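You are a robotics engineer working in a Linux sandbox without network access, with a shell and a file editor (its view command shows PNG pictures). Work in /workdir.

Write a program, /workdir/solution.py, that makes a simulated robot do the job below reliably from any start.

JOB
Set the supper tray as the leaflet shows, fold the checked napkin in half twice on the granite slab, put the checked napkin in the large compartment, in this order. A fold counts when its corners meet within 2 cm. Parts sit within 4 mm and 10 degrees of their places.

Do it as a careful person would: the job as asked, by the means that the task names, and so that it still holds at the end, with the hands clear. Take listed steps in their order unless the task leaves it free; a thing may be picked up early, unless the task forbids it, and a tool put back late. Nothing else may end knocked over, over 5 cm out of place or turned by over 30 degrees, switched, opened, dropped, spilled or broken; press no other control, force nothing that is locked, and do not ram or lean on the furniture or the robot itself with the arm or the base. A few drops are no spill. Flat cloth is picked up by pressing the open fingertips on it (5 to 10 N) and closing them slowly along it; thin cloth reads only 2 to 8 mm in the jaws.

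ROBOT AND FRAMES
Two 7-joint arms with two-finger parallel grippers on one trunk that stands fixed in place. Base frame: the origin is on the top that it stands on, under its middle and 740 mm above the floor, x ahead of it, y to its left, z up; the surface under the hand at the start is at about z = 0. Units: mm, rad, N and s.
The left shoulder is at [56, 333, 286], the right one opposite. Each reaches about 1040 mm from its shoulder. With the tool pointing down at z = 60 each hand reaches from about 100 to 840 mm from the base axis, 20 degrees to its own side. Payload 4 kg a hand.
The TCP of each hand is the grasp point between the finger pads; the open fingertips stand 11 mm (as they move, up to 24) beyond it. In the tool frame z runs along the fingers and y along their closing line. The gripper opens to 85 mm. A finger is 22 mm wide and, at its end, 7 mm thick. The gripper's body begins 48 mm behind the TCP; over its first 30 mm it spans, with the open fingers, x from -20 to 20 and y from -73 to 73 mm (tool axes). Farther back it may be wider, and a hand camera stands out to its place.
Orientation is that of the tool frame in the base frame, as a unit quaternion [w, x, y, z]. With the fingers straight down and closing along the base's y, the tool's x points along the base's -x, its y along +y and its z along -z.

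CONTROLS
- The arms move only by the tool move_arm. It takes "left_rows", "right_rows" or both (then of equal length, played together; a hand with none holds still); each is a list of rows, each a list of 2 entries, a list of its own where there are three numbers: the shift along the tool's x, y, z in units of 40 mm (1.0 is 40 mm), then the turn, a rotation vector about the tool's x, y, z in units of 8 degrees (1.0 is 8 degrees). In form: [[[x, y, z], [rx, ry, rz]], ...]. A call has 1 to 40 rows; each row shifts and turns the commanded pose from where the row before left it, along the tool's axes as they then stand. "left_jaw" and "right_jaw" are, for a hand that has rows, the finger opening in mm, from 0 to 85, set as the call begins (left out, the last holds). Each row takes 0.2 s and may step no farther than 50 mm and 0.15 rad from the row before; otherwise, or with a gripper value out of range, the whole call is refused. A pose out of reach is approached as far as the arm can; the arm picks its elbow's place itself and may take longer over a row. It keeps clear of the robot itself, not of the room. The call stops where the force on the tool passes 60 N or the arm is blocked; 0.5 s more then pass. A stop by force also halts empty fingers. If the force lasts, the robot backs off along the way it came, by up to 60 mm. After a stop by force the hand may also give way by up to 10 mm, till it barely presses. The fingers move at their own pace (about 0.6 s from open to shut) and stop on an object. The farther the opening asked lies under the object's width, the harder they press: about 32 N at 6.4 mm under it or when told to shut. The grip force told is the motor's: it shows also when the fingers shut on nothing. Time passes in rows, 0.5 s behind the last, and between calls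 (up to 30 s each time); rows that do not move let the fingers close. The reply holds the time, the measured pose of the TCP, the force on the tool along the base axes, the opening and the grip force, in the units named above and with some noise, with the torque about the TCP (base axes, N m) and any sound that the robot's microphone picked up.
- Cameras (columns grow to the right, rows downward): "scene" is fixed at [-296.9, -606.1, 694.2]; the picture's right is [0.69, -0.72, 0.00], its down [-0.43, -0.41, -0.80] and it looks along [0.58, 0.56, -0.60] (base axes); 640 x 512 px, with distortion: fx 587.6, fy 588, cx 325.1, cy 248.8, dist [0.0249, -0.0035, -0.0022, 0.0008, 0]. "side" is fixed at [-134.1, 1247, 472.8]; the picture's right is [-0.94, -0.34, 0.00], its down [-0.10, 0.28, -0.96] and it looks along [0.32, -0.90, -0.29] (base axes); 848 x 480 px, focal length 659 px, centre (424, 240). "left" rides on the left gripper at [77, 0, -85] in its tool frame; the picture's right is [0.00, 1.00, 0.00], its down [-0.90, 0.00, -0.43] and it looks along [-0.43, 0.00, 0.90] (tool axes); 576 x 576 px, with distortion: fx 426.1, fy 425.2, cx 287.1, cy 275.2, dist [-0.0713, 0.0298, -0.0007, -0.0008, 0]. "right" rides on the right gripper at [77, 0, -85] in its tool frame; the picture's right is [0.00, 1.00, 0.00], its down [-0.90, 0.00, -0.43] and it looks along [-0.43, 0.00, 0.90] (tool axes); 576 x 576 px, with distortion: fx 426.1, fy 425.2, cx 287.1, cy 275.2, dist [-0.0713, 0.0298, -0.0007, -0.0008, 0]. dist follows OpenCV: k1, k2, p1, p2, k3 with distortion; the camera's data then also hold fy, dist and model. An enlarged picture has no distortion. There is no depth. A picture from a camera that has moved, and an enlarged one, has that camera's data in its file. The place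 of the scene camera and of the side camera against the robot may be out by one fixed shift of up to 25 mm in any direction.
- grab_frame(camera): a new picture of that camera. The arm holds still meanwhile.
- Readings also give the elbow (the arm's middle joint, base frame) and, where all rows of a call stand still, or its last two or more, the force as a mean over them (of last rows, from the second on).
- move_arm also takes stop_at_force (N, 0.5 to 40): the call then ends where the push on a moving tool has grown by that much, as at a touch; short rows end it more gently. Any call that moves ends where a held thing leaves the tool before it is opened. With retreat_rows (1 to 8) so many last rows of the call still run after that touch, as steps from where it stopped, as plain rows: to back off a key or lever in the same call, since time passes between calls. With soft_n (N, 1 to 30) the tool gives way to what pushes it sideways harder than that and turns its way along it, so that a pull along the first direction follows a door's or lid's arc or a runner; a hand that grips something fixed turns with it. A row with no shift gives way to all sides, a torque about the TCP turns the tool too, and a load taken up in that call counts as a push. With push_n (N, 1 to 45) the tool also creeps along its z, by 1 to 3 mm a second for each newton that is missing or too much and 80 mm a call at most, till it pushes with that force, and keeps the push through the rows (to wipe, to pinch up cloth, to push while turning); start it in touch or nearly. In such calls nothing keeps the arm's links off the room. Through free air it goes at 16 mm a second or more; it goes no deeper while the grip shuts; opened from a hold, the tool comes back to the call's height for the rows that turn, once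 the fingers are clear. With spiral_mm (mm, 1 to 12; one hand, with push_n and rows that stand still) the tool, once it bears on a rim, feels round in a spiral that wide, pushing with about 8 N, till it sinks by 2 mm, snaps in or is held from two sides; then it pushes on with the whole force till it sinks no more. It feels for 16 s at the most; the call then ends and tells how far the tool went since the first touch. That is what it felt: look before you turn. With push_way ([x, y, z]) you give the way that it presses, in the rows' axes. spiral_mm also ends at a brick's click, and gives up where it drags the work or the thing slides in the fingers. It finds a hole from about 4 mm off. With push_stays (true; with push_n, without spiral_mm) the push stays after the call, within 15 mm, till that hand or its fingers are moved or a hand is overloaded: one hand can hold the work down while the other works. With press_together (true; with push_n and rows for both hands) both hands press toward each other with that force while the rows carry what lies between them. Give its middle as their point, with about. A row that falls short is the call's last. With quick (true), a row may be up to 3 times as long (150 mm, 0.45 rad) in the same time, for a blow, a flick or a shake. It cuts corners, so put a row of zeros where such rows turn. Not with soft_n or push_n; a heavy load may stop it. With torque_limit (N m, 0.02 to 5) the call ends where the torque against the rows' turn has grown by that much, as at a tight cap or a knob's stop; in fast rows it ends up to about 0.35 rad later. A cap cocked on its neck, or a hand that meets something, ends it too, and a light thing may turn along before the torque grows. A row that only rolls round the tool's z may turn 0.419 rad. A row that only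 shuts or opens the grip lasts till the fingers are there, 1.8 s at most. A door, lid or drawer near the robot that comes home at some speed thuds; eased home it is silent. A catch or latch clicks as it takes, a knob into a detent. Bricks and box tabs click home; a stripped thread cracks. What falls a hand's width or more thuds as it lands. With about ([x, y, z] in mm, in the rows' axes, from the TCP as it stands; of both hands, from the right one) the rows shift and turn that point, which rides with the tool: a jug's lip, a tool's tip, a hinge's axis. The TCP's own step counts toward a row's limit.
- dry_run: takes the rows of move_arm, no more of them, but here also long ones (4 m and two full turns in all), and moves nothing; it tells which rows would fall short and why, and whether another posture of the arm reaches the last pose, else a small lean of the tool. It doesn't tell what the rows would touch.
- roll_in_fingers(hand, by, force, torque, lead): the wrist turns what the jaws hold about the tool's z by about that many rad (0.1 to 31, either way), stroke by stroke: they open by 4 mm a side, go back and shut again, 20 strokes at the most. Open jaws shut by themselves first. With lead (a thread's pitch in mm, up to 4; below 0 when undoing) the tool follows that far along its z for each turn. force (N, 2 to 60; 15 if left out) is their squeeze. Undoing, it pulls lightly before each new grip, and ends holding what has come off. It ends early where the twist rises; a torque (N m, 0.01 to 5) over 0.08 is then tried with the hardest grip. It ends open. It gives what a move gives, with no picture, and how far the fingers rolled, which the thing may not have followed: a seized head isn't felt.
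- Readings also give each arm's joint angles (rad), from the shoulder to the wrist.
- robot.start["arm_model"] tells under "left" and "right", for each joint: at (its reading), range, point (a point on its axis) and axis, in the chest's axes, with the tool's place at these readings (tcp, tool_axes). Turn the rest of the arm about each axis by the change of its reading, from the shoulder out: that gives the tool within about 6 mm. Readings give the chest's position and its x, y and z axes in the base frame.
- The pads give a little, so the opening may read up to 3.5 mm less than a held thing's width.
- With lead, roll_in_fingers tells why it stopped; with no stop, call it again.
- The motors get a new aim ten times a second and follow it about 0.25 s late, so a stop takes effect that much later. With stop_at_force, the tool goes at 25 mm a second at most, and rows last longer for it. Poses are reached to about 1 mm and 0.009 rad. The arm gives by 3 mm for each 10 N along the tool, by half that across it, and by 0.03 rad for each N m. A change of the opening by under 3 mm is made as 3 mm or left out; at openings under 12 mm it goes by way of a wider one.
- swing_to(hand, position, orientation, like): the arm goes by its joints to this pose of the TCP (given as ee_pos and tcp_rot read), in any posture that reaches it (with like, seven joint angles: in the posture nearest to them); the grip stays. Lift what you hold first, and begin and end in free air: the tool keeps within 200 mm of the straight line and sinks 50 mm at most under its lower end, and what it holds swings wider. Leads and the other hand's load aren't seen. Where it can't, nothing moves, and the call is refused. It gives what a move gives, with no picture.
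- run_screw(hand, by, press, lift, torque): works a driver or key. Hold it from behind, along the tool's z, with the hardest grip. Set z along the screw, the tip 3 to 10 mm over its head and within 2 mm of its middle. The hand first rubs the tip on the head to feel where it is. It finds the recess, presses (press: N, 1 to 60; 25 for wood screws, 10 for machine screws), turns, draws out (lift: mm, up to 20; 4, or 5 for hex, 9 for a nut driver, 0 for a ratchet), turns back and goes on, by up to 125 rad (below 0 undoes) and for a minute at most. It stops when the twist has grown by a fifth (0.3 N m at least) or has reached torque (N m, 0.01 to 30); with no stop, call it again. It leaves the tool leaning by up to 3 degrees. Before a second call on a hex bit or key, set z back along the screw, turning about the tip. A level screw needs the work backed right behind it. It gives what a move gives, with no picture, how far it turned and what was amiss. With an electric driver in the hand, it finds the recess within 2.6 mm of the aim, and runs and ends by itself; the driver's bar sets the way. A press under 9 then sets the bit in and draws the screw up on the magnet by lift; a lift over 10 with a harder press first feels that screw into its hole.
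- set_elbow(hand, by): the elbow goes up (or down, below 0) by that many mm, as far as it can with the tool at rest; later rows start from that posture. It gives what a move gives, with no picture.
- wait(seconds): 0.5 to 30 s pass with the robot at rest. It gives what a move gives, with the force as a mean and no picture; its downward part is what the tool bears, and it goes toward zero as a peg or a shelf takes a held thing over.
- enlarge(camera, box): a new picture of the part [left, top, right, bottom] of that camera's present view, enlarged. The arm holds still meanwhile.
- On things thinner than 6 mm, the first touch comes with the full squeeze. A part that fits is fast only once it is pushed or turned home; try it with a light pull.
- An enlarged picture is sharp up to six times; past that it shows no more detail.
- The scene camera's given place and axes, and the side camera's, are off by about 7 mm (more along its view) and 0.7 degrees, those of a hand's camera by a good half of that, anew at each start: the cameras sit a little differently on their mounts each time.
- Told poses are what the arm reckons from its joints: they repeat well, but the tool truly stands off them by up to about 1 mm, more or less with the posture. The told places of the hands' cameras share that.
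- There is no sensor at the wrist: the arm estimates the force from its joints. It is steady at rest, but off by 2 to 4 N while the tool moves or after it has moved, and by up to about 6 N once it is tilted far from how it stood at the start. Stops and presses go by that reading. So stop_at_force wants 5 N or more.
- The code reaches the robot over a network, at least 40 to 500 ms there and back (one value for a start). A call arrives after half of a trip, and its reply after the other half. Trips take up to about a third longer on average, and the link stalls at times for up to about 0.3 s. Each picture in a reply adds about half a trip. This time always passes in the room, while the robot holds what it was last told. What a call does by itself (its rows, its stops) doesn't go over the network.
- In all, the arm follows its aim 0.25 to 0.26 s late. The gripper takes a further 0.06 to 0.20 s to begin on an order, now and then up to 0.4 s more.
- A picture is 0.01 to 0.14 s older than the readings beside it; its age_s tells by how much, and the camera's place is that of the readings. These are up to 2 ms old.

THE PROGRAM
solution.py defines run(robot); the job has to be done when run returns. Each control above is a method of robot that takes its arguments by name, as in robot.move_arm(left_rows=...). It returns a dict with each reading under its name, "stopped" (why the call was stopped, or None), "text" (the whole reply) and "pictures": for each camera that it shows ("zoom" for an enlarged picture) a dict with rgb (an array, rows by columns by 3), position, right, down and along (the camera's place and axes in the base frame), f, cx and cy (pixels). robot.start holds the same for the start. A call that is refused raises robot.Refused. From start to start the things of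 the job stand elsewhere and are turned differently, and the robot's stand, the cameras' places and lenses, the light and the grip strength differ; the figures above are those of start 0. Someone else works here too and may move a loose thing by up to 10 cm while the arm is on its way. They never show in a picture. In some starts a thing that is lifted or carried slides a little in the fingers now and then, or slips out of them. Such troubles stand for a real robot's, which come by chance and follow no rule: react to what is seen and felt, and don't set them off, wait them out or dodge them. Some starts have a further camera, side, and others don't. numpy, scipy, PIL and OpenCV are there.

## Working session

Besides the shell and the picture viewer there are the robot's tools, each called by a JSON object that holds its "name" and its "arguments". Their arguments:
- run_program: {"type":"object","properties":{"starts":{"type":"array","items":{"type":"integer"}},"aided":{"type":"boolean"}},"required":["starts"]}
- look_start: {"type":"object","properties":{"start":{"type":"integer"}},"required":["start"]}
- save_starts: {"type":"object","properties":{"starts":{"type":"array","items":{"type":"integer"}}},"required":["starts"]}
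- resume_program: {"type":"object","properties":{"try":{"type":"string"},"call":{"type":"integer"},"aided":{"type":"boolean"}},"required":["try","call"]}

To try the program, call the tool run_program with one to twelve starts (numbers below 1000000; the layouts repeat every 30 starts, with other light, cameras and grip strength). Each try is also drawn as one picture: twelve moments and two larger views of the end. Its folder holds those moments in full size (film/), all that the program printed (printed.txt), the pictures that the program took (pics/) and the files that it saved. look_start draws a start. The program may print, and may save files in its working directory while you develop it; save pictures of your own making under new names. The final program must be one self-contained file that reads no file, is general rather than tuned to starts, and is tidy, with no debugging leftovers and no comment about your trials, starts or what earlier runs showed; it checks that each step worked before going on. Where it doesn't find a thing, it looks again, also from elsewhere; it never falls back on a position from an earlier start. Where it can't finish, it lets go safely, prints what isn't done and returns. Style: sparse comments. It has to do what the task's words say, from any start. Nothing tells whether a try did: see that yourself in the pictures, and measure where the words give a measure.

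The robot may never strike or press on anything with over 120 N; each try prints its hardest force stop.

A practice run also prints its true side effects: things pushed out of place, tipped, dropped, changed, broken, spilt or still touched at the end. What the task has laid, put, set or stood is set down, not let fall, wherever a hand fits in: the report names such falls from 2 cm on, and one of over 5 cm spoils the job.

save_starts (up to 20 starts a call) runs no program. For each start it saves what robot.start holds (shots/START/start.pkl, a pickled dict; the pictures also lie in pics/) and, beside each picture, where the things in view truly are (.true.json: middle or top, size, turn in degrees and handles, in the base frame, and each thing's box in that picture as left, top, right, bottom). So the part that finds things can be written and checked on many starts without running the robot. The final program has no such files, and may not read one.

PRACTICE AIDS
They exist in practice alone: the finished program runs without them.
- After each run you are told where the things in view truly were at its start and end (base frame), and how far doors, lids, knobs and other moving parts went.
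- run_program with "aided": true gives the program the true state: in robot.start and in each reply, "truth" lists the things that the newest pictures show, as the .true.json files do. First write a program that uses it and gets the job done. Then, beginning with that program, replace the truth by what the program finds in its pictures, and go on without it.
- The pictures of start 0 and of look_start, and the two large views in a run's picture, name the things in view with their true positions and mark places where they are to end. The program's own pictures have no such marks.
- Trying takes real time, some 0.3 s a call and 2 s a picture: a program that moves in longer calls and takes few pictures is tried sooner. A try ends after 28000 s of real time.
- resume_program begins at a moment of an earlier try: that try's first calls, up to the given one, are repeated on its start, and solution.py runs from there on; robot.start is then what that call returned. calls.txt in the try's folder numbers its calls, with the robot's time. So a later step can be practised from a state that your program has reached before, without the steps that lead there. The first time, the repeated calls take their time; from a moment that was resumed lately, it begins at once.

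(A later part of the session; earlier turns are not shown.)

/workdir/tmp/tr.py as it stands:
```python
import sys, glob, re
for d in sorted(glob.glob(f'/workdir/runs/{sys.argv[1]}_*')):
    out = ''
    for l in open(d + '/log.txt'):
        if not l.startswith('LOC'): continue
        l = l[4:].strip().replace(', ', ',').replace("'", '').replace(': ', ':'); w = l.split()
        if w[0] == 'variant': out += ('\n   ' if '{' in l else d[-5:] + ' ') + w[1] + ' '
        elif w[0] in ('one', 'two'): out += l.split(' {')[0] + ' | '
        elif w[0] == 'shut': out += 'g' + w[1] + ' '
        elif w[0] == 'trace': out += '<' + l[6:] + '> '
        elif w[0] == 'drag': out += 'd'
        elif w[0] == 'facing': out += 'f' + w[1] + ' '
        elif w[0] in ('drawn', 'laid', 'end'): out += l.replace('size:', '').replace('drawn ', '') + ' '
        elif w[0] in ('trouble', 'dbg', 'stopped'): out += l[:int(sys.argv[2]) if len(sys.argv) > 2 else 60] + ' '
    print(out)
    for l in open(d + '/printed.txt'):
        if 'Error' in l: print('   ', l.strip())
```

```bash
cd /workdir; cat dev/a_motion.py; cat tmp/tr.sh; cat tmp/u4.py
```

```text
from contextlib import suppress
from copy import copy
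from functools import lru_cache, partial
from itertools import product

import cv2
import numpy as np
from scipy import ndimage
from scipy.spatial.transform import Rotation

UP = np.array([0.0, 0.0, 1.0])
TOOL_DOWN = np.diag([-1.0, 1.0, -1.0])
STILL = [[0.0, 0.0, 0.0], [0.0, 0.0, 0.0]]
TIP = 24.0  # closed fingertips beyond the TCP
CAMERA = np.array([77.0, 0.0, -85.0])
MOUNT_GIVE = (2.5, 2.5, 7.0, 0.3, 0.3, 0.3)
CAMERA_AXES = Rotation.from_matrix(np.array([[0, 1, 0], [-0.903, 0, -0.43], [-0.43, 0, 0.903]]).T).as_matrix()

# The tray in its own frame: x runs toward the rings, y toward the largest of them.
TRAY = (165.0, 140.0, 18.0)
TRAY_FLOOR, TRAY_WALL, RING_TOP = 6.0, 6.0, 16.2
RINGS = {"cup": (105.0, 88.0, 36.4), "dish": (105.0, 5.0, 27.0),
         "salt": (86.0, -58.0, 22.5), "pepper": (128.0, -105.0, 22.5)}
WALLS = [(162, 0, 3, 140), (-162, 0, 3, 140), (0, 137, 165, 3), (0, -137, 165, 3),
         (48.5, 0, 2.5, 140), (-58, -76.5, 106, 2.5)]  # middles and half sizes
SPOON_PLACE = (-61.0, -107.0)
COMPARTMENT = (-56.0, 31.0)
SLAB, SLAB_TOP = 193.0, 8.0  # half its side, and its top
NAPKIN, CLOTH = 323.0, 9.5  # its side, and its top on the slab
CLUTTER_TOP = 36.0
LEAFLET = 210  # half its width


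class Trouble(Exception):
    """A step that did not work out."""


def unit(v):
    v = np.asarray(v, float)
    return v / max(np.linalg.norm(v), 1e-9)


def norm(v):
    return float(np.linalg.norm(v))


def at(xy, z):
    return np.array([xy[0], xy[1], z], float)


def heading(v):
    return float(np.degrees(np.arctan2(v[1], v[0])))


def way(degrees):
    return np.array([np.cos(np.radians(degrees)), np.sin(np.radians(degrees)), 0.0])


def wrap(degrees):
    return (degrees + 180.0) % 360.0 - 180.0


def turn(axis, degrees):
    return Rotation.from_rotvec(unit(axis) * np.radians(degrees)).as_matrix()


def tool(yaw, pitch=0.0):
    """Fingers down with the camera facing `yaw`; pitch swings the fingertips that way."""
    return turn(UP, yaw) @ turn([0, -1, 0], pitch) @ TOOL_DOWN


def upright(r):
    """The same turn about the vertical, without its lean."""
    return turn(np.cross(r[:, 2], UP), np.degrees(np.arccos(min(r[2, 2], 1.0)))) @ r


def compose(a, b):
    return a[0] + a[1] @ b[0], a[1] @ b[1]


def inverse(pose):
    return -pose[1].T @ pose[0], pose[1].T


def raised(pose, by):
    return pose[0] + by * UP, pose[1]


def reach_of_tips(gap):
    return float(np.interp(gap, [0, 20, 40, 60, 85], [23.7, 23.9, 21.9, 18.5, 10.6]))


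def disc(radius):
    return cv2.getStructuringElement(cv2.MORPH_ELLIPSE, (2 * radius + 1,) * 2)


def hand_boxes(gap):
    """Fingers, linkage, palm, camera and wrist as boxes in the tool frame."""
    tip, half = reach_of_tips(gap), gap / 2
    finger = [((-11, 11), (half, half + 7.5), (tip - 17, tip)),
              ((-12, 12), (half, half + 19), (tip - 42, tip - 17)),
              ((-19, 19), (half * 0.6, 46 + half * 0.64), (-80, tip - 42))]
    mirrored = [(x, (-y[1], -y[0]), z) for x, y, z in finger]
    return finger + mirrored + [((-32, 32), (-42, 42), (-150, -58)), ((45, 112), (-28, 28), (-135, -68)),
                                ((-46, 46), (-46, 46), (-350, -150)), ((40, 90), (-46, 46), (-190, -140))]


@lru_cache(maxsize=None)
def hand_points(gap):
    points = []
    for box in hand_boxes(gap):
        step = 8 if box[2][1] > -20 else 14 if box[2][1] > -50 else 28
        lines = [np.linspace(a, b, int(np.ceil((b - a) / step)) + 1) for a, b in box]
        points += [p for p in product(*lines) if any(v in ends for v, ends in zip(p, box))]
    return np.array(points)


def between(a, b, count):
    shares = np.arange(1, count + 1)[:, None] / count
    turns = Rotation.from_rotvec(shares * Rotation.from_matrix(a[1].T @ b[1]).as_rotvec()).as_matrix()
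    return list(zip(a[0] + shares * (b[0] - a[0]), a[1] @ turns))


def subdivide(pose, poses, step, twist=0.13):
    """The poses with enough others between them to keep each step short."""
    out = []
    for a, b in zip([pose] + poses, poses):
        angle = np.arccos(np.clip((np.sum(a[1] * b[1]) - 1) / 2, -1, 1))
        out += between(a, b, int(max(1, np.ceil(norm(b[0] - a[0]) / step), np.ceil(angle / twist))))
    return out


def rows_through(pose, poses):
    rows = []
    for (p0, r0), (p, r) in zip([pose] + poses, poses):
        spin = np.degrees(Rotation.from_matrix(r0.T @ r).as_rotvec())
        rows.append([(r0.T @ (p - p0) / 40).tolist(), (spin / 8).tolist()])
    return rows


class Room:
    """What the hands have to keep clear of."""

    def __init__(self):
        self.posts = {"trunk": [((0, 0), 52, 115), ((48, 11), 26, 115), ((48, -11), 26, 115), ((-50, 0), 70, 900)]}
        self.leaflets = []
        self.tray = self.clutter = None

    def on_tray(self, xy, z=0.0):
        return at(self.tray, z) + turn(UP, self.tray[2]) @ at(xy, 0)

    def level(self, point):
        return TRAY_FLOOR * np.all(np.abs((point - at(self.tray, 0)) @ turn(UP, self.tray[2]))[:2] < TRAY[:2])

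    def over_tray(self, points):
        """The distance to the tray's walls."""
        local = (points - at(self.tray, 0)) @ turn(UP, self.tray[2])
        aside = np.min([np.maximum(np.abs(local[..., 0] - x) - a, np.abs(local[..., 1] - y) - b)
                        for x, y, a, b in WALLS], axis=0)
        return np.maximum(aside, local[..., 2] - TRAY[2])

    def distance(self, points, spare=()):
        x, y, z = points[..., 0], points[..., 1], points[..., 2]
        found = [np.maximum(np.hypot(x - place[0], y - place[1]) - radius, z - top)
                 for name, posts in self.posts.items() if name not in spare for place, radius, top in posts]
        for foot, yaw in self.leaflets:
            back, aside = (points - foot) @ way(yaw), np.abs((points - foot) @ way(yaw + 90))
            found += [np.maximum.reduce([0.44 * z - 0.9 * back, aside - LEAFLET - 6, z - 268]) - 6, 185 - back]
        if self.tray is not None and "tray" not in spare:
            local = np.abs((points - at(self.tray, 0)) @ turn(UP, self.tray[2]))
            found.append(np.maximum.reduce([local[..., 0] - TRAY[0], local[..., 1] - TRAY[1], z - TRAY[2]]))
        if self.clutter is not None and "clutter" not in spare:
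            corner, step, away = self.clutter
            cells = np.clip(np.rint((points[..., :2] - corner) / step).astype(int), 0, np.array(away.shape) - 1)
            found.append(np.maximum(away[cells[..., 0], cells[..., 1]], z - CLUTTER_TOP))
        found.append(z + 999 if "table" in spare else z - 11)
        return np.minimum.reduce(found)

    def clearance(self, poses, gap, spare=(), load=None):
        shape = hand_points(int(np.ceil(gap / 5) * 5))
        shape = shape if load is None else np.vstack([shape, load])
        return min(float(self.distance(shape @ r.T + p, spare).min()) for p, r in poses)


class Chain:
    """Kinematics of one arm, for many postures at once."""

    def __init__(self, start, side):
        model = start["arm_model"][side]
        origin, chest = np.array(start["chest position"]), np.array(start["chest axes"])
        self.rest = np.array(model["at"])
        self.limits = np.array(model["range"])
        self.points = np.array(model["point"]) @ chest + origin
        self.axes = np.array([unit(a) for a in model["axis"]]) @ chest
        self.tcp = np.array(model["tcp"]) @ chest + origin
        self.frame = Rotation.from_matrix((np.array(model["tool_axes"]) @ chest).T).as_matrix()
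        self.skews = [np.cross(np.eye(3), a) for a in self.axes]
        self.base, self.shoulder = self.points[:2]

    def forward(self, q):
        r, t = np.tile(np.eye(3), (len(q), 1, 1)), np.zeros((len(q), 3))
        points, axes = np.zeros((2, len(q), 7, 3))
        for i, k in enumerate(self.skews):
            points[:, i], axes[:, i] = r @ self.points[i] + t, r @ self.axes[i]
            d = (q[:, i] - self.rest[i])[:, None, None]
            r = r @ (np.eye(3) + np.sin(d) * k + (1 - np.cos(d)) * (k @ k))
            t = points[:, i] - r @ self.points[i]
        return r @ self.tcp + t, r @ self.frame, points, axes

    def approach(self, q, pose, rounds):
        """Least joint motion toward a pose, as the arm's own controller goes."""
        for i in range(rounds + 1):
            p, r, points, axes = self.forward(q)
            error = np.hstack([(pose[0] - p) / 300,
                               Rotation.from_matrix(pose[1] @ r.transpose(0, 2, 1)).as_rotvec()])
            if i == rounds:
                return q, np.linalg.norm(error, axis=1) * 300, points
            jac = np.concatenate([np.cross(axes, p[:, None] - points) / 300, axes], axis=2)
            gram = jac.transpose(0, 2, 1) @ jac + 1e-4 * np.eye(6)
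            dq = (jac @ np.linalg.solve(gram, error[..., None]))[..., 0]
            q = q + dq / np.maximum(1, np.abs(dq).max(axis=1, keepdims=True) / 0.4)

    def strain(self, q, miss, points):
        """0 for an easy posture; 1 and more is not to be used."""
        room = np.minimum(q - self.limits[:, 0], self.limits[:, 1] - q)
        room[:, 3] = np.minimum(room[:, 3], (q[:, 3] - 0.25) / 2)
        tight = np.array([0.35, 0.25, 0.35, 0.03, 0.35, 0.08, 0.35])
        easy = np.array([0.9, 0.8, 0.9, 0.14, 0.9, 0.3, 0.8])
        joints = np.clip((easy - room) / (easy - tight), 0, None).max(axis=1)
        elbow = np.clip((520 - points[:, 3, 2]) / 260, 0, None)
        return np.maximum.reduce([joints, elbow, np.clip(miss / 2 - 0.5, 0, None)])

    def stretch(self, pose):
        """A quick guess at the strain, from the wrist's distance to the shoulder."""
        span = norm(pose[0] - 310 * pose[1][:, 2] - self.shoulder)
        return max((330 - span) / 85, (span - 620) / 95, 0)

    def eased(self, pose):
        """The pose, leant about the fingertips no more than the arm's length asks for."""
        tip, back = pose[0] + TIP * pose[1][:, 2], -pose[1][:, 2]
        home, length = self.shoulder - tip, 310 + TIP
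        span = np.clip(norm(length * back - home), 262, 702)
        wanted = np.arccos(np.clip((home @ home + length ** 2 - span ** 2) / (2 * length * norm(home)), -1, 1))
        r = turn(np.cross(home, back), np.degrees(wanted - np.arccos(unit(home) @ back))) @ pose[1]
        return tip - TIP * r[:, 2], r

    def postures(self, pose):
        wrist = pose[0] - 310 * pose[1][:, 2] - self.base
        lean = heading(np.cross(self.axes[1], UP))
        q1 = self.rest[0] + np.radians(wrap(heading(wrist) - lean)) * np.sign(self.axes[0, 2])
        seeds = np.array([[q1 + 0.5 * s * k, 0.6, s, 1.6, 0.0, q6, q7] for s, k in
                          ((0, 0), (0.7, 1), (0.7, -1), (-0.7, 1), (-0.7, -1))
                          for q6 in (0.9, -0.4) for q7 in (-1.5, 1.5)])
        q, miss, points = self.approach(seeds, pose, 22)
        q = np.radians(wrap(np.degrees(q)))
        return q[(self.strain(q, miss, points) < 1) & (q[:, 1] > -0.6)]

    def follow(self, q, poses, spare=0):
        """The worst strain on the way through the poses but the first few, from each posture in q."""
        worst = np.zeros(len(q))
        for i, pose in enumerate(poses):
            before = q
            q, miss, points = self.approach(q, pose, 2)
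            if i < min(spare, len(poses) - 1):
                continue
            jump = np.clip(np.abs(q - before).max(axis=1) / 0.35 - 1, 0, None)
            worst = np.maximum.reduce([worst, self.strain(q, miss, points), jump])
            if worst.min() >= 1:
                break
        return worst

    def plan(self, poses, near):
        """The posture from which the poses are followed best, and its strain."""
        q = self.postures(poses[0])
        if not len(q):
            return None, np.inf
        strain = self.follow(q, subdivide(poses[0], poses, 40))
        rank = strain + 0.02 * np.linalg.norm(q - near, axis=1) + 0.08 * np.abs(q[:, 2]) + 9 * (strain >= 1)
        best = int(np.argmin(rank))
        return q[best], float(strain[best])


class Hand:
    """One arm with its gripper and camera."""

    def __init__(self, robot, readings, room, side):
        self.robot, self.readings, self.room, self.side = robot, readings, room, side
        self.chain = Chain(robot.start, side)
        self.mount, self.wood, self.calibrated = np.zeros(6), None, False
        room.posts[side] = [(self.chain.base, 55, 360)]

    def read(self, name):
        return np.array(self.readings[f"{self.side}_{name}"], float)

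    @property
    def pose(self):
        w, x, y, z = self.read("tcp_rot")
        return self.read("ee_pos"), Rotation.from_quat([x, y, z, w]).as_matrix()

    @property
    def joints(self):
        return self.read("joint angles")

    @property
    def gap(self):
        return float(self.read("finger_gap"))

    def call(self, control, **arguments):
        reply = getattr(self.robot, control)(**arguments)
        self.readings.update(reply)
        return reply

    def rows(self, rows, jaw=None, **options):
        if jaw is not None:
            options[f"{self.side}_jaw"] = float(np.clip(jaw, 0, 85))
        return self.call("move_arm", **{f"{self.side}_rows": rows}, **options)

    def stay(self, count=1, **options):
        return self.rows([STILL] * count, **options)

    def move(self, poses, step=40.0, settle=0, **options):
        """Through the poses in straight lines; returns why it was stopped, or None."""
        poses = subdivide(self.pose, poses, step) + poses[-1:] * settle
        rows = rows_through(self.pose, poses)
        for i in range(0, len(rows), 40):
            reply = self.rows(rows[i:i + 40], **options)
            if reply["stopped"]:
                return reply["stopped"]
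            if "out of reach" in reply["text"] and norm(self.pose[0] - poses[:i + 40][-1][0]) > 4:
                return "out of reach"
        return None

    def swing(self, pose, q):
        x, y, z, w = Rotation.from_matrix(pose[1]).as_quat()
        try:
            return not self.call("swing_to", hand=self.side, position=pose[0].tolist(),
                                 orientation=[w, x, y, z], like=q.tolist())["stopped"]
        except self.robot.Refused:
            return False

    def polar(self, pose):
        """A pose as seen from the arm's base: bearing, radius, height, yaw and lean."""
        p, r = pose
        bearing = heading(p - self.chain.base)
        r = turn(UP, -bearing) @ r
        lean = unit(np.cross(r[:, 2], UP)) * np.degrees(np.arccos(np.clip(-r[2, 2], -1, 1)))
        yaw = heading((turn(lean, -norm(lean)) @ r)[:, 0])
        return np.array([bearing, norm((p - self.chain.base)[:2]), p[2], yaw, lean[0], lean[1]])

    def cartesian(self, polar):
        bearing, radius, z, yaw, *lean = polar
        return (at(self.chain.base + radius * way(bearing), z),
                turn(UP, bearing) @ turn([*lean, 0], norm(lean)) @ tool(yaw + 180))

    def arc(self, a, b):
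        count = int(np.abs((b - a) / [8, 80, 80, 20, 12, 12]).max()) + 1
        return [self.cartesian(a + (b - a) * i / count) for i in range(count + 1)]

    def travel(self, poses, jaw=None):
        """Takes the empty hand to the first pose, in a posture that can follow the others."""
        gap = max(self.gap, jaw or 0)
        here, there = self.polar(self.pose), self.polar(poses[0])
        limit = np.clip(self.chain.plan(poses, self.joints)[1] + 0.15, 0.6, 0.97)
        margin = min(15, self.room.clearance([self.pose, poses[0]], gap) - 2)

        def over(polar, z, radii=None):
            radius, lean = (polar[1], polar[4:]) if radii is None else (np.clip(polar[1], *radii), (0, 0))
            return np.array([polar[0], radius, max(z, polar[2]), polar[3], *lean])

        def free(path):
            return self.room.clearance(subdivide(path[0], path, 30), gap) > margin

        def climbs(polar):
            paths = [self.arc(over(polar, min(polar[2] + 70, 190)), over(polar, 350, radii))
                     for radii in ((340, 480), (250, 480), (0, 600))]
            paths.append([self.cartesian(over(polar, 200))])
            return [path for path in paths if free([self.cartesian(polar)] + path)]

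        outs, backs = climbs(here), [path[::-1] + poses[:1] for path in climbs(there)]
        paths = [self.arc(over(here, z), over(there, z)) + poses[:1] for z in (100, 150, 230, 330)]
        paths += [out + self.arc(self.polar(out[-1]), self.polar(back[0])) + back for out, back in zip(outs[:1], backs)]
        for path in paths:
            steps = subdivide(self.pose, path + poses[1:], 40)
            if free([self.pose] + path) and self.chain.follow(self.joints[None], steps, 3)[0] < limit:
                break
        else:
            plans = [(*self.chain.plan(back + poses[1:], self.joints), back) for back in backs]
            plans = [plan for plan in plans if plan[0] is not None]
            if not outs or not plans:
                raise Trouble("no free way for the arm")
            q, _, path = min(plans, key=lambda plan: max(plan[1], 0.99))
            self.move(outs[0])
            for yaw in (0, 90, -90, None):
                if self.swing(path[0], q):
                    break
                if yaw is None:
                    raise Trouble("the arm can't swing there")
                between = self.cartesian([np.clip((here[0] + there[0]) / 2, -45, 45), 420, 400, yaw, 0, 0])
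                self.swing(between, self.chain.plan([between], (q + self.joints) / 2)[0])
        stop = self.move(path, step=45, jaw=jaw)
        if stop:
            raise Trouble(f"the arm was stopped on its way: {stop}")

    def park(self):
        rest = self.cartesian([105 if self.side == "left" else -105, 400, 350, 0, 0, 0])
        if norm(self.pose[0] - rest[0]) > 30:
            self.travel([rest])

    def back_off(self, jaw, by):
        """Opens the fingers where they are and takes them straight up."""
        self.stay(jaw=jaw)
        self.move([raised(self.pose, by)], step=20)

    def let_go(self):
        """Sets down whatever the fingers still hold."""
        if self.read("grasp_force") > 5:
            self.move([(at(self.pose[0], TIP), self.pose[1])], step=10, stop_at_force=6)
            self.back_off(self.gap + 20, 90)

    def easiest(self, options, gap, spare=(), margin=4.0):
        """Of (cost, poses, ...) options the best one that is free and in reach, or None."""
        best, least = None, np.inf
        for option in sorted(options, key=lambda o: o[0]):
            if option[0] >= least:
                break
            if self.room.clearance(option[1], gap, spare) > margin:
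                strain = self.chain.plan(option[1], self.joints)[1]
                if strain < 0.95 and option[0] + max(strain - 0.3, 0) < least:
                    best, least = option, option[0] + max(strain - 0.3, 0)
        return best

    def picture(self):
        return View(self.call("grab_frame", camera=self.side)["pictures"][self.side], self)

    def look_at(self, target, distance, yaws=range(0, 360, 30), leans=(0, 12, 25, 40), raise_by=12.0):
        """A picture with the target above the fingers, from as nearly overhead as can be."""
        aside = np.cross(UP, unit(at(target - self.chain.base, 0)))
        options = []
        for yaw, lean, sign in product(yaws, leans, (-1, 1)):
            if lean or sign > 0:
                tilt = turn(aside, sign * lean)
                r = tilt @ tool(yaw, raise_by - 25.5)
                p = target + distance * tilt[:, 2] - r @ CAMERA
                spin = abs(self.polar((p, r))[3] - self.polar(self.pose)[3])
                options.append((lean / 60 + spin / 900, [(p, r)]))
        best = self.easiest(options, 85, margin=22)
        if best is None:
            raise Trouble("no place to look from")
        self.travel(best[1], jaw=85)
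        return self.picture()
python /workdir/tmp/tr.py $1 | sed 's/{jut:\([0-9.]*\),true:/\1/g; s/{off://; s/yaw://; s/stopped stopped in row . (right hand):the held thing left th /!/g'
from u2 import *
import re,ast
for d in sorted(glob.glob('/workdir/runs/%s_*'%sys.argv[1]),key=lambda d:(table(int(d.split('start')[1])).slab[1]<-550,d)):
    n=int(d.split('start')[1]); T=table(n); H=T.nearest(T.slab)[0]; out=[]; front=T.slab[1]<-550; inw=S.way(-1 if front else 89); asd=S.way(89 if front else -1)
    V,P=views(d); on=False
    for l in open(d+'/log.txt'):
        if l.startswith('LOC one'): on=True
        if l.startswith('LOC two'): break
        if on and ("jaw': 0.0" in l or "jaw': 22.0" in l):
            q=np.array([ast.literal_eval(re.search(r' q (\[.*?\])',l).group(1))]); _,r,_,_=H.chain.forward(q); r=r[0]; p=np.array(ast.literal_eval(re.search(r'-> (\[.*?\])',l).group(1)))+24*r[:,2]
            x=r[:,0]*np.sign(r[:,0]@asd); out.append((p,'x(%.1f° roll %.1f°) tilt %.0f cam %+d'%(np.degrees(np.arctan2(x@inw,x@asd)),np.degrees(np.arcsin(x[2])),np.degrees(np.arctan2(-r[:,2]@inw,-r[2,2])),np.sign(r[:,0]@asd))))
    i=[i for i,v in enumerate(V) if v['tag']=='two'][0]; C0,C1=(np.array(V[k]['truth']['checked napkin']['own_corners']) for k in (i-1,i)); o=np.argsort(C0@inw); f=lambda v:np.round([v@inw,v@asd]).astype(int).tolist()
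    near,far=o[:2],o[2:]; near=near[np.argsort(C0[near]@inw)]; far=far[np.argsort(C0[far]@inw)]
    print(n,'F' if front else 'O',out[-2][1],'|',out[-1][1],'move',f(out[-1][0]-out[-2][0]),'K3 from grip',f(C0[near[0]]-out[-2][0]),'->',f(C1[near[0]]-out[-1][0]),'len',f(C0[far[0]]-C0[near[0]]),'far moved',f(C1[far[0]]-C0[far[0]]))
```

```bash
cd /workdir; cat dev/e_setting.py dev/f_table.py dev/h_run.py
```

```text
class Move:
    """A way to bring a part somewhere: the hand, the part's pose in the tool frame, the opening, and its path."""

    LEVELS = np.array([34.0, 50.0, 76.0, 92.0, 120.0, 170.0])

    def __init__(self, hand, part, hold, opening, goal):
        self.hand, self.part, self.hold, self.opening, self.goal = hand, part, hold, opening, goal
        self.start, self.path = part.pose, None

    def tool_at(self, pose):
        return compose(pose, inverse(self.hold))

    def poses(self):
        start = self.tool_at(self.part.pose)
        hover = raised(start, self.part.top - self.part.tips + 28)
        return [hover, start] + [self.tool_at(pose) for pose in self.path + [self.goal]]

    def route(self, spin, via):
        """The lowest free path by way of a point, with the wrist turning by `spin`, and its cost."""
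        a, (b, turned), room = self.part.pose[0], self.goal, self.hand.room
        legs = np.cumsum([0, norm((via - a)[:2]), norm((b - via)[:2])]) + [0, 1, 2]
        run = np.linspace(0, legs[2], int((legs[2] + abs(spin)) / 20) + 2)
        feet = np.stack([np.interp(run, legs, [a[i], via[i], b[i]]) for i in (0, 1)] + [0 * run], axis=1)
        yaws = np.unwrap([heading(p - self.hand.chain.base) for p in feet], period=360) + spin * run / legs[2]
        flat = [(p, turn(UP, yaw) @ turned) for p, yaw in zip(feet, yaws - yaws[-1])]
        shape = np.vstack([(hand_points(int(self.part.width)) - self.hold[0]) @ self.hold[1], self.part.shape])
        points = np.array([shape @ r.T + p for p, r in flat])
        clear = np.array([room.distance(points + z * UP, (self.part.name,)).min(axis=1) for z in self.LEVELS])
        first, last = np.searchsorted(self.LEVELS, [a[2] + 22, b[2] + 22])
        need = np.minimum.reduce([max(clear[first, 0] - 2, 1) + run / 6, max(clear[last, -1] - 2, 1) + run[::-1] / 6,
                                  np.full(len(run), 13)])
        free = clear >= need
        free[:first, 0] = free[:last, -1] = False
        if not free.any(axis=0).all():
            return np.inf, None
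        heights = ndimage.maximum_filter1d(self.LEVELS[np.argmax(free, axis=0)], 3)
        return (heights - 29).mean() * legs[2], [raised(pose, z) for pose, z in zip(flat, heights)]

    def find_path(self, spin):
        a, b = self.part.pose[0], self.goal[0]
        vias = [(a + b) / 2 + k * unit(np.cross(UP, b - a)) for k in (0, 70, -70, 150, -150)]
        vias += [b + 130 * way(k) for k in (120, 160, 200)] + [a + 90 * way(k) for k in (0, 180, 270)]
        routes = sorted((self.route(spin, via) for via in vias), key=lambda route: route[0])
        for _, self.path in routes[:4]:
            if self.path and self.hand.chain.plan(self.poses(), self.hand.joints)[1] < 0.9:
                return True
        return False


def grips(hand, part):
    """The free ways for a hand to take a part: cost, the part's pose in the tool frame, and the opening."""
    found, level = [], (np.zeros(3), upright(part.pose[1]))
    pitches = sorted({sign * p for p in ((30, 38, 85) if part.lies else part.pitches) for sign in (1, -1)})
    for yaw, pitch, (ahead, aside, opening) in product(part.grip_yaws(), pitches, part.spots):
        r = tool(yaw, pitch)
        pad = ahead * level[1][:, 0] + aside * r[:, 1] + (part.tips - 10 * r[2, 2] + 11 * abs(r[2, 0])) * UP
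        hold = compose(inverse((pad - (reach_of_tips(part.width) - 10) * r[:, 2], r)), level)
        cost = stance(hand, part, compose(part.pose, inverse(hold)), opening)
        if cost < np.inf:
            found.append((cost + abs(pitch) / 50 + abs(ahead) / 15, hold, opening))
    return found


def stance(hand, part, pose, gap):
    """The cost of having the fingers at a part in this pose."""
    room, stretch = hand.room, hand.chain.stretch(pose)
    points = hand_points(int(gap)) @ pose[1].T + pose[0]
    if stretch >= 1 or points[:, 2].min() < room.level(pose[0]) - 1:
        return np.inf
    walls = room.over_tray(points).min()
    others = room.clearance([pose, raised(pose, 30)], gap, (part.name, "table", "tray", *part.under))
    if others < 3 or walls < -2:
        return np.inf
    return 0.6 * stretch + max(0.0, 1 - others / 22) + max(0.0, 1 - walls / 4) + 2 * (walls < 0.3)


def plan_move(hands, part, goal, period, shunned):
    """The easiest way to bring the part into a pose, or into one turned from it by whole periods."""
    options = []
    for hand in hands:
        sweep = heading(goal[0] - hand.chain.base) - heading(part.pose[0] - hand.chain.base)
        twist = goal[1] @ (part.pose[1] if goal[1][2, 2] < 0.5 else upright(part.pose[1])).T
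        first = (heading(twist[:, 0]) - sweep) % period
        spins = [spin for spin in np.arange(first - 360, 360, period) if abs(spin) < max(190, 130 + period / 3)]
        for cost, hold, opening in grips(hand, part):
            cost += 0.4 * (hand is not hands[0])
            cost += sum(np.trace(part.pose[1] @ hold[1].T @ r.T) > 2.2 for h, r in shunned if h is hand)
            options += [(cost + abs(spin) / 400, False, spin,
                         Move(hand, part, hold, opening, (goal[0], turn(UP, spin - first) @ goal[1]))) for spin in spins]

    tried = 0
    while options and tried < 25:
        cost, judged, spin, move = options.pop(int(np.argmin([o[0] for o in options])))
        hand, ends = move.hand, (move.tool_at(part.pose), move.tool_at(move.goal))
        if not judged:
            cost += stance(hand, part, ends[1], part.width + 16)
            if cost < np.inf:
                options.append((cost, True, spin, move))
            continue
        a, b = map(hand.polar, ends)
        b[3] = a[3] + spin + wrap(b[3] - a[3] - spin)
        if hand.chain.plan(hand.arc(a, b), hand.joints)[1] < 0.95:
            if move.find_path(spin):
                return move
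            tried += 1
    return None


class Table:
    """The two hands and what is known of the things on the table."""

    def __init__(self, robot):
        self.room, readings = Room(), dict(robot.start)
        self.hands = [Hand(robot, readings, self.room, side) for side in ("left", "right")]
        self.parts = make_parts()
        self.slab = None

    def nearest(self, point):
        return sorted(self.hands, key=lambda hand: norm((hand.chain.base - point)[:2]))

    def use(self, hand):
        """Parks the other hand; at first use, learns from the tray how the camera sits."""
        for other in self.hands:
            if other is not hand:
                other.park()
        if self.room.tray is None or hand.calibrated:
            return []
        middle = at(self.room.tray, 12)
        yaws = heading(hand.chain.base - middle) + np.arange(-40, 41, 20)
        views = [hand.look_at(middle, distance, yaws + turned, raise_by=6)
                 for turned, distance in ((-90, 440), (0, 320), (90, 440))]
        place, mount, share = fit_tray([self.bare(view) for view in views], self.room.tray, hand.mount,
                                       (10, 10, 1.5, *MOUNT_GIVE))
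        if share < 0.7:
            raise Trouble("the tray doesn't show where it was seen")
        self.note_tray(place)
        hand.mount, hand.calibrated = mount, True
        return views

    def bare(self, view):
        """The view without the parts on the tray."""
        view = copy(view)
        view.free = view.free.copy()
        for part in self.parts:
            if part.pose and self.room.level(part.pose[0]):
                view.hide(part.body())
        return view

    def overview(self, offset=0):
        views = []
        for hand in self.hands:
            for other in self.hands:
                if other is not hand:
                    other.park()
            for bearing in offset + np.array([-55, 0, 55]):
                with suppress(Trouble):
                    views.append(hand.look_at(at(hand.chain.base + 370 * way(bearing), 0), 620, [bearing + 180], raise_by=6))
            if hand.wood is None and any(view.hand is hand for view in views):
                hand.wood = wood_colour([view for view in views if view.hand is hand])
        return views

    def survey(self, offset):
        """Finds the tray, the leaflets, the napkin and the parts from high above."""
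        room = self.room
        room.posts["unseen"] = [((400, 0), 2000, 280)]
        views = self.overview(offset)
        del room.posts["unseen"]
        fits = [fit_tray([min(views, key=lambda view: norm(view.position - at(guess, 0)))], guess, np.zeros(6), (10, 10, 2))
                for guess in spot_tray(views)[:3]]
        room.tray = max(fits, key=lambda fit: fit[2])[0]
        room.leaflets, self.slab = spot_leaflets(views, room.tray), spot_napkin(views)
        if self.slab is None or not room.leaflets:
            raise Trouble("the napkin or the leaflet wasn't found")
        self.hands = self.nearest(room.on_tray((0, 100)))
        views += self.use(self.hands[0])
        for view in views:
            view.seat(view.hand.mount)
        room.leaflets = spot_leaflets([view for view in views if view.hand.calibrated], room.tray, room.leaflets)
        for part in self.parts:
            self.search(part, views)
        room.clutter = spot_clutter(views, room, self.slab)

    def get_bearings(self):
        for offset in (0, 20):
            with suppress(Trouble):
                return self.survey(offset)
        self.survey(-20)

    def note(self, part, pose):
        part.pose = pose
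        self.room.posts[part.name] = part.posts()

    def note_tray(self, place):
        for part in self.parts:
            if part.placed:
                self.note(part, (part.pose[0] + self.place_of(part, place) - self.place_of(part), part.pose[1]))
        self.room.tray = place

    def search(self, part, views, fallen=False):
        pose, share = find_part(views, part, self.room, None, fallen)
        if share < 0.5:
            raise Trouble(f"the {part.name} wasn't found")
        self.note(part, pose)

    def notice(self, view, part, sought=True):
        """Brings the part's pose up to date; False if the picture doesn't show it."""
        if not sought and view.sample(part.body()[None], view.free).mean() < 0.9:
            return False
        fits = [fit_part(view, part, part.pose, (4, 4, 0, 0, 0, 3))]
        if fits[0][1] < 0.8:
            fits.append(find_part([view], part, self.room, part.pose[0], sought))
            fits.append(fit_leaning(view, part, fits[0][0], self.room) if sought else (None, 0.0))
        pose, share = max(fits, key=lambda fit: fit[1])
        if share < (0.55 if sought else 0.7):
            return False
        self.note(part, part.turned(view, pose))
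        return True

    def look_for(self, part):
        """Looks at the part from above, and farther round if it has gone."""
        for distance in (330, 480, None, 330):
            if distance is None:
                self.search(part, self.overview(12), fallen=True)
                continue
            near = norm(part.pose[0] - self.hands[0].chain.base) < 700
            hand = self.hands[0] if near else self.nearest(part.pose[0])[0]
            self.use(hand)
            view = hand.look_at(part.pose[0], distance)
            for other in self.parts:
                if other is not part and not other.placed:
                    self.notice(view, other, sought=False)
            if self.notice(view, part):
                return
        raise Trouble(f"the {part.name} wasn't found")

    def see_tray(self, view, span):
        """The tray's place as a near picture shows it, looked for within `span` of the last."""
        view, last = self.bare(view), self.room.tray
        fits = [fit_tray([view], last + [x, y, 0], view.hand.mount, (2, 2, 0.4), (5, 3, 2))
                for x, y in product(np.linspace(-span, span, 2 + span // 3), repeat=2)]
        place, _, share = max(fits, key=lambda fit: fit[2] - 0.02 * norm(fit[0] - last))
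        return place if share > 0.45 else last

    def find_tray(self, hand):
        self.note_tray(self.see_tray(hand.look_at(at(self.room.tray, 12), 400), 14))

    def place_of(self, part, tray=None):
        tray = self.room.tray if tray is None else tray
        if part.under:
            cup = self.parts[0]
            return cup.pose[0] + self.place_of(cup, tray) - self.place_of(cup) + (cup.top - 7) * UP
        spot = RINGS[part.name][:2] if part.name in RINGS else SPOON_PLACE
        return at(tray, TRAY_FLOOR) + turn(UP, tray[2]) @ at(spot, 0)

    def goals(self, part):
        """The part's place, then ways to put it into the large compartment and take it anew from there."""
        yield (self.place_of(part), turn(UP, self.room.tray[2])), part.period or 30
        middle, trial = self.room.on_tray(COMPARTMENT, TRAY_FLOOR), copy(part)
        yield (middle, np.eye(3)), 30
        for yaw in range(0, 360 * part.lies, 30):
            trial.pose = middle + (part.radius + 1) * UP, turn(UP, yaw) @ part.pose[1]
            if plan_move(self.hands, trial, (middle, np.eye(3)), 30, ()):
                yield trial.pose, 360

    def take(self, move):
        """Grips the part as planned; False if it has moved or the fingers missed it."""
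        hand, part = move.hand, move.part
        hand.travel(move.poses(), jaw=move.opening)
        for _ in range(3):
            before = part.pose
            if not self.notice(hand.picture(), part) or part.moved(move.start) > 9:
                return False
            if part.moved(before) < 2.5:
                break
        hover, grasp = move.poses()[:2]
        hand.move([hover])
        if not hand.move([grasp], step=5, stop_at_force=8):
            pose, share = fit_part(hand.picture(), part, part.pose, (4, 4, 0, 0, 0, 2))
            if share > 0.4 and norm(pose[0] - part.pose[0]) < 5:
                hand.stay(jaw=0)
                if abs(hand.gap - part.width) < 4.5:
                    return True
                hand.stay(jaw=move.opening)
        hand.move([hover], step=20)
        return False

    def put(self, move):
        """Carries the part to its goal and sets it down; False if it slipped out."""
        hand, part = move.hand, move.part
        stop = hand.move(move.poses()[2:-1], step=20)
        part.pose = compose(hand.pose, move.hold)
        if hand.gap < part.width - 4.5:
            self.note(part, (at(part.pose[0], self.room.level(part.pose[0])), upright(part.pose[1])))
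            hand.back_off(move.opening, 70)
            self.find_tray(hand)
            return False
        goal = at(part.pose[0], move.goal[0][2] if part.lies else self.room.level(part.pose[0])), part.pose[1]
        if not stop:
            view = hand.picture()
            give = (4, 1.5, 1.5 if isinstance(part, Spoon) else 4, 1, 3 if isinstance(part, Cup) else 1.5, 1)
            pose, share = fit_part(view, part, part.pose, give, hand.pose)
            if share > 0.4:
                part.pose, move.hold = pose, compose(inverse(hand.pose), pose)
            shift = self.place_of(part, self.see_tray(view, 3)) - self.place_of(part)
            goal = move.goal[0] + shift + part.bias, move.goal[1]
        seat = move.tool_at(goal)
        if not stop:
            hand.move([raised(seat, 15)], step=10, settle=1)
        hand.move([raised(seat, -5)], step=2, stop_at_force=6)
        if hand.pose[0][2] - seat[0][2] > 4.5 and not stop and not isinstance(part, Spoon):
            hand.stay(3, push_n=8, spiral_mm=3, push_way=(hand.pose[1].T @ -UP).tolist())
        self.note(part, goal)
        hand.back_off(part.width + 16, part.top - part.tips + 28)
        return norm(goal[0] - self.place_of(part)) < 15

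    def sits(self, hand, part, slack=1.0):
        """Whether the part is seen in its place. Nothing guides the spoon, so its aim is corrected."""
        loose = isinstance(part, Spoon)
        view = hand.look_at((2 * self.place_of(part) + at(self.room.tray, 0)) / 3, 320)
        self.note_tray(self.see_tray(view, 10))
        pose, share = fit_part(view, part, (self.place_of(part), part.pose[1]), (4, 4, 0, 0, 0, 3))
        if share < 0.6:
            return False
        self.note(part, part.turned(view, pose))
        off = pose[0] - self.place_of(part)
        twist = (heading(part.pose[1][:, 0]) - self.room.tray[2] + 60) % 120 - 60 if part.period else 0
        if loose and 2.2 < norm(off) < 6:
            part.bias = part.bias - 0.6 * off
        return norm(off) < slack * (2.2 if loose else 2.8) and abs(twist) < slack * 6.5

    def set_part(self, part):
        shunned, why = [], f"the {part.name} doesn't sit in its place"
        for _ in range(10):
            try:
                self.look_for(part)
                move = next(filter(None, (plan_move(self.hands, part, *goal, shunned) for goal in self.goals(part))), None)
                if move is None:
                    self.room.clutter = None
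                    raise Trouble(f"no way to take the {part.name} to its place")
                self.use(move.hand)
                shunned.append((move.hand, move.tool_at(part.pose)[1]))
                if self.take(move):
                    shunned.pop()
                    part.placed = self.put(move) and self.sits(move.hand, part)
                elif part.moved(move.start) > 20:
                    shunned.pop()
            except Trouble as trouble:
                why = trouble
            if part.placed:
                return
        raise Trouble(why)

    def check(self):
        """Sets again what the later parts have disturbed; the cover stands for the cup."""
        self.use(self.hands[0])
        for part in self.parts[1:-1]:
            part.placed = self.sits(self.hands[0], part, slack=1.4)
            if not part.placed:
                self.set_part(part)


def run(robot):
    table = Table(robot)
    napkin = Napkin(table)
    steps = [("look over the table", table.get_bearings)]
    steps += [(f"set the {part.name}", partial(table.set_part, part)) for part in table.parts]
    steps += [("check the tray", table.check), ("fold the napkin", napkin.first_fold),
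              ("fold it again", napkin.second_fold), ("put it in the large compartment", napkin.put_away)]
    for done, (_, step) in enumerate(steps):
        try:
            step()
        except (Trouble, robot.Refused) as trouble:
            print(f"Stopped: {trouble}. Not done:", ", ".join(name for name, _ in steps[done:]))
            break
    else:
        print("The tray is set and the folded napkin lies in it.")
    for hand in table.hands:
        with suppress(Trouble, robot.Refused):
            hand.let_go()
            hand.park()
```

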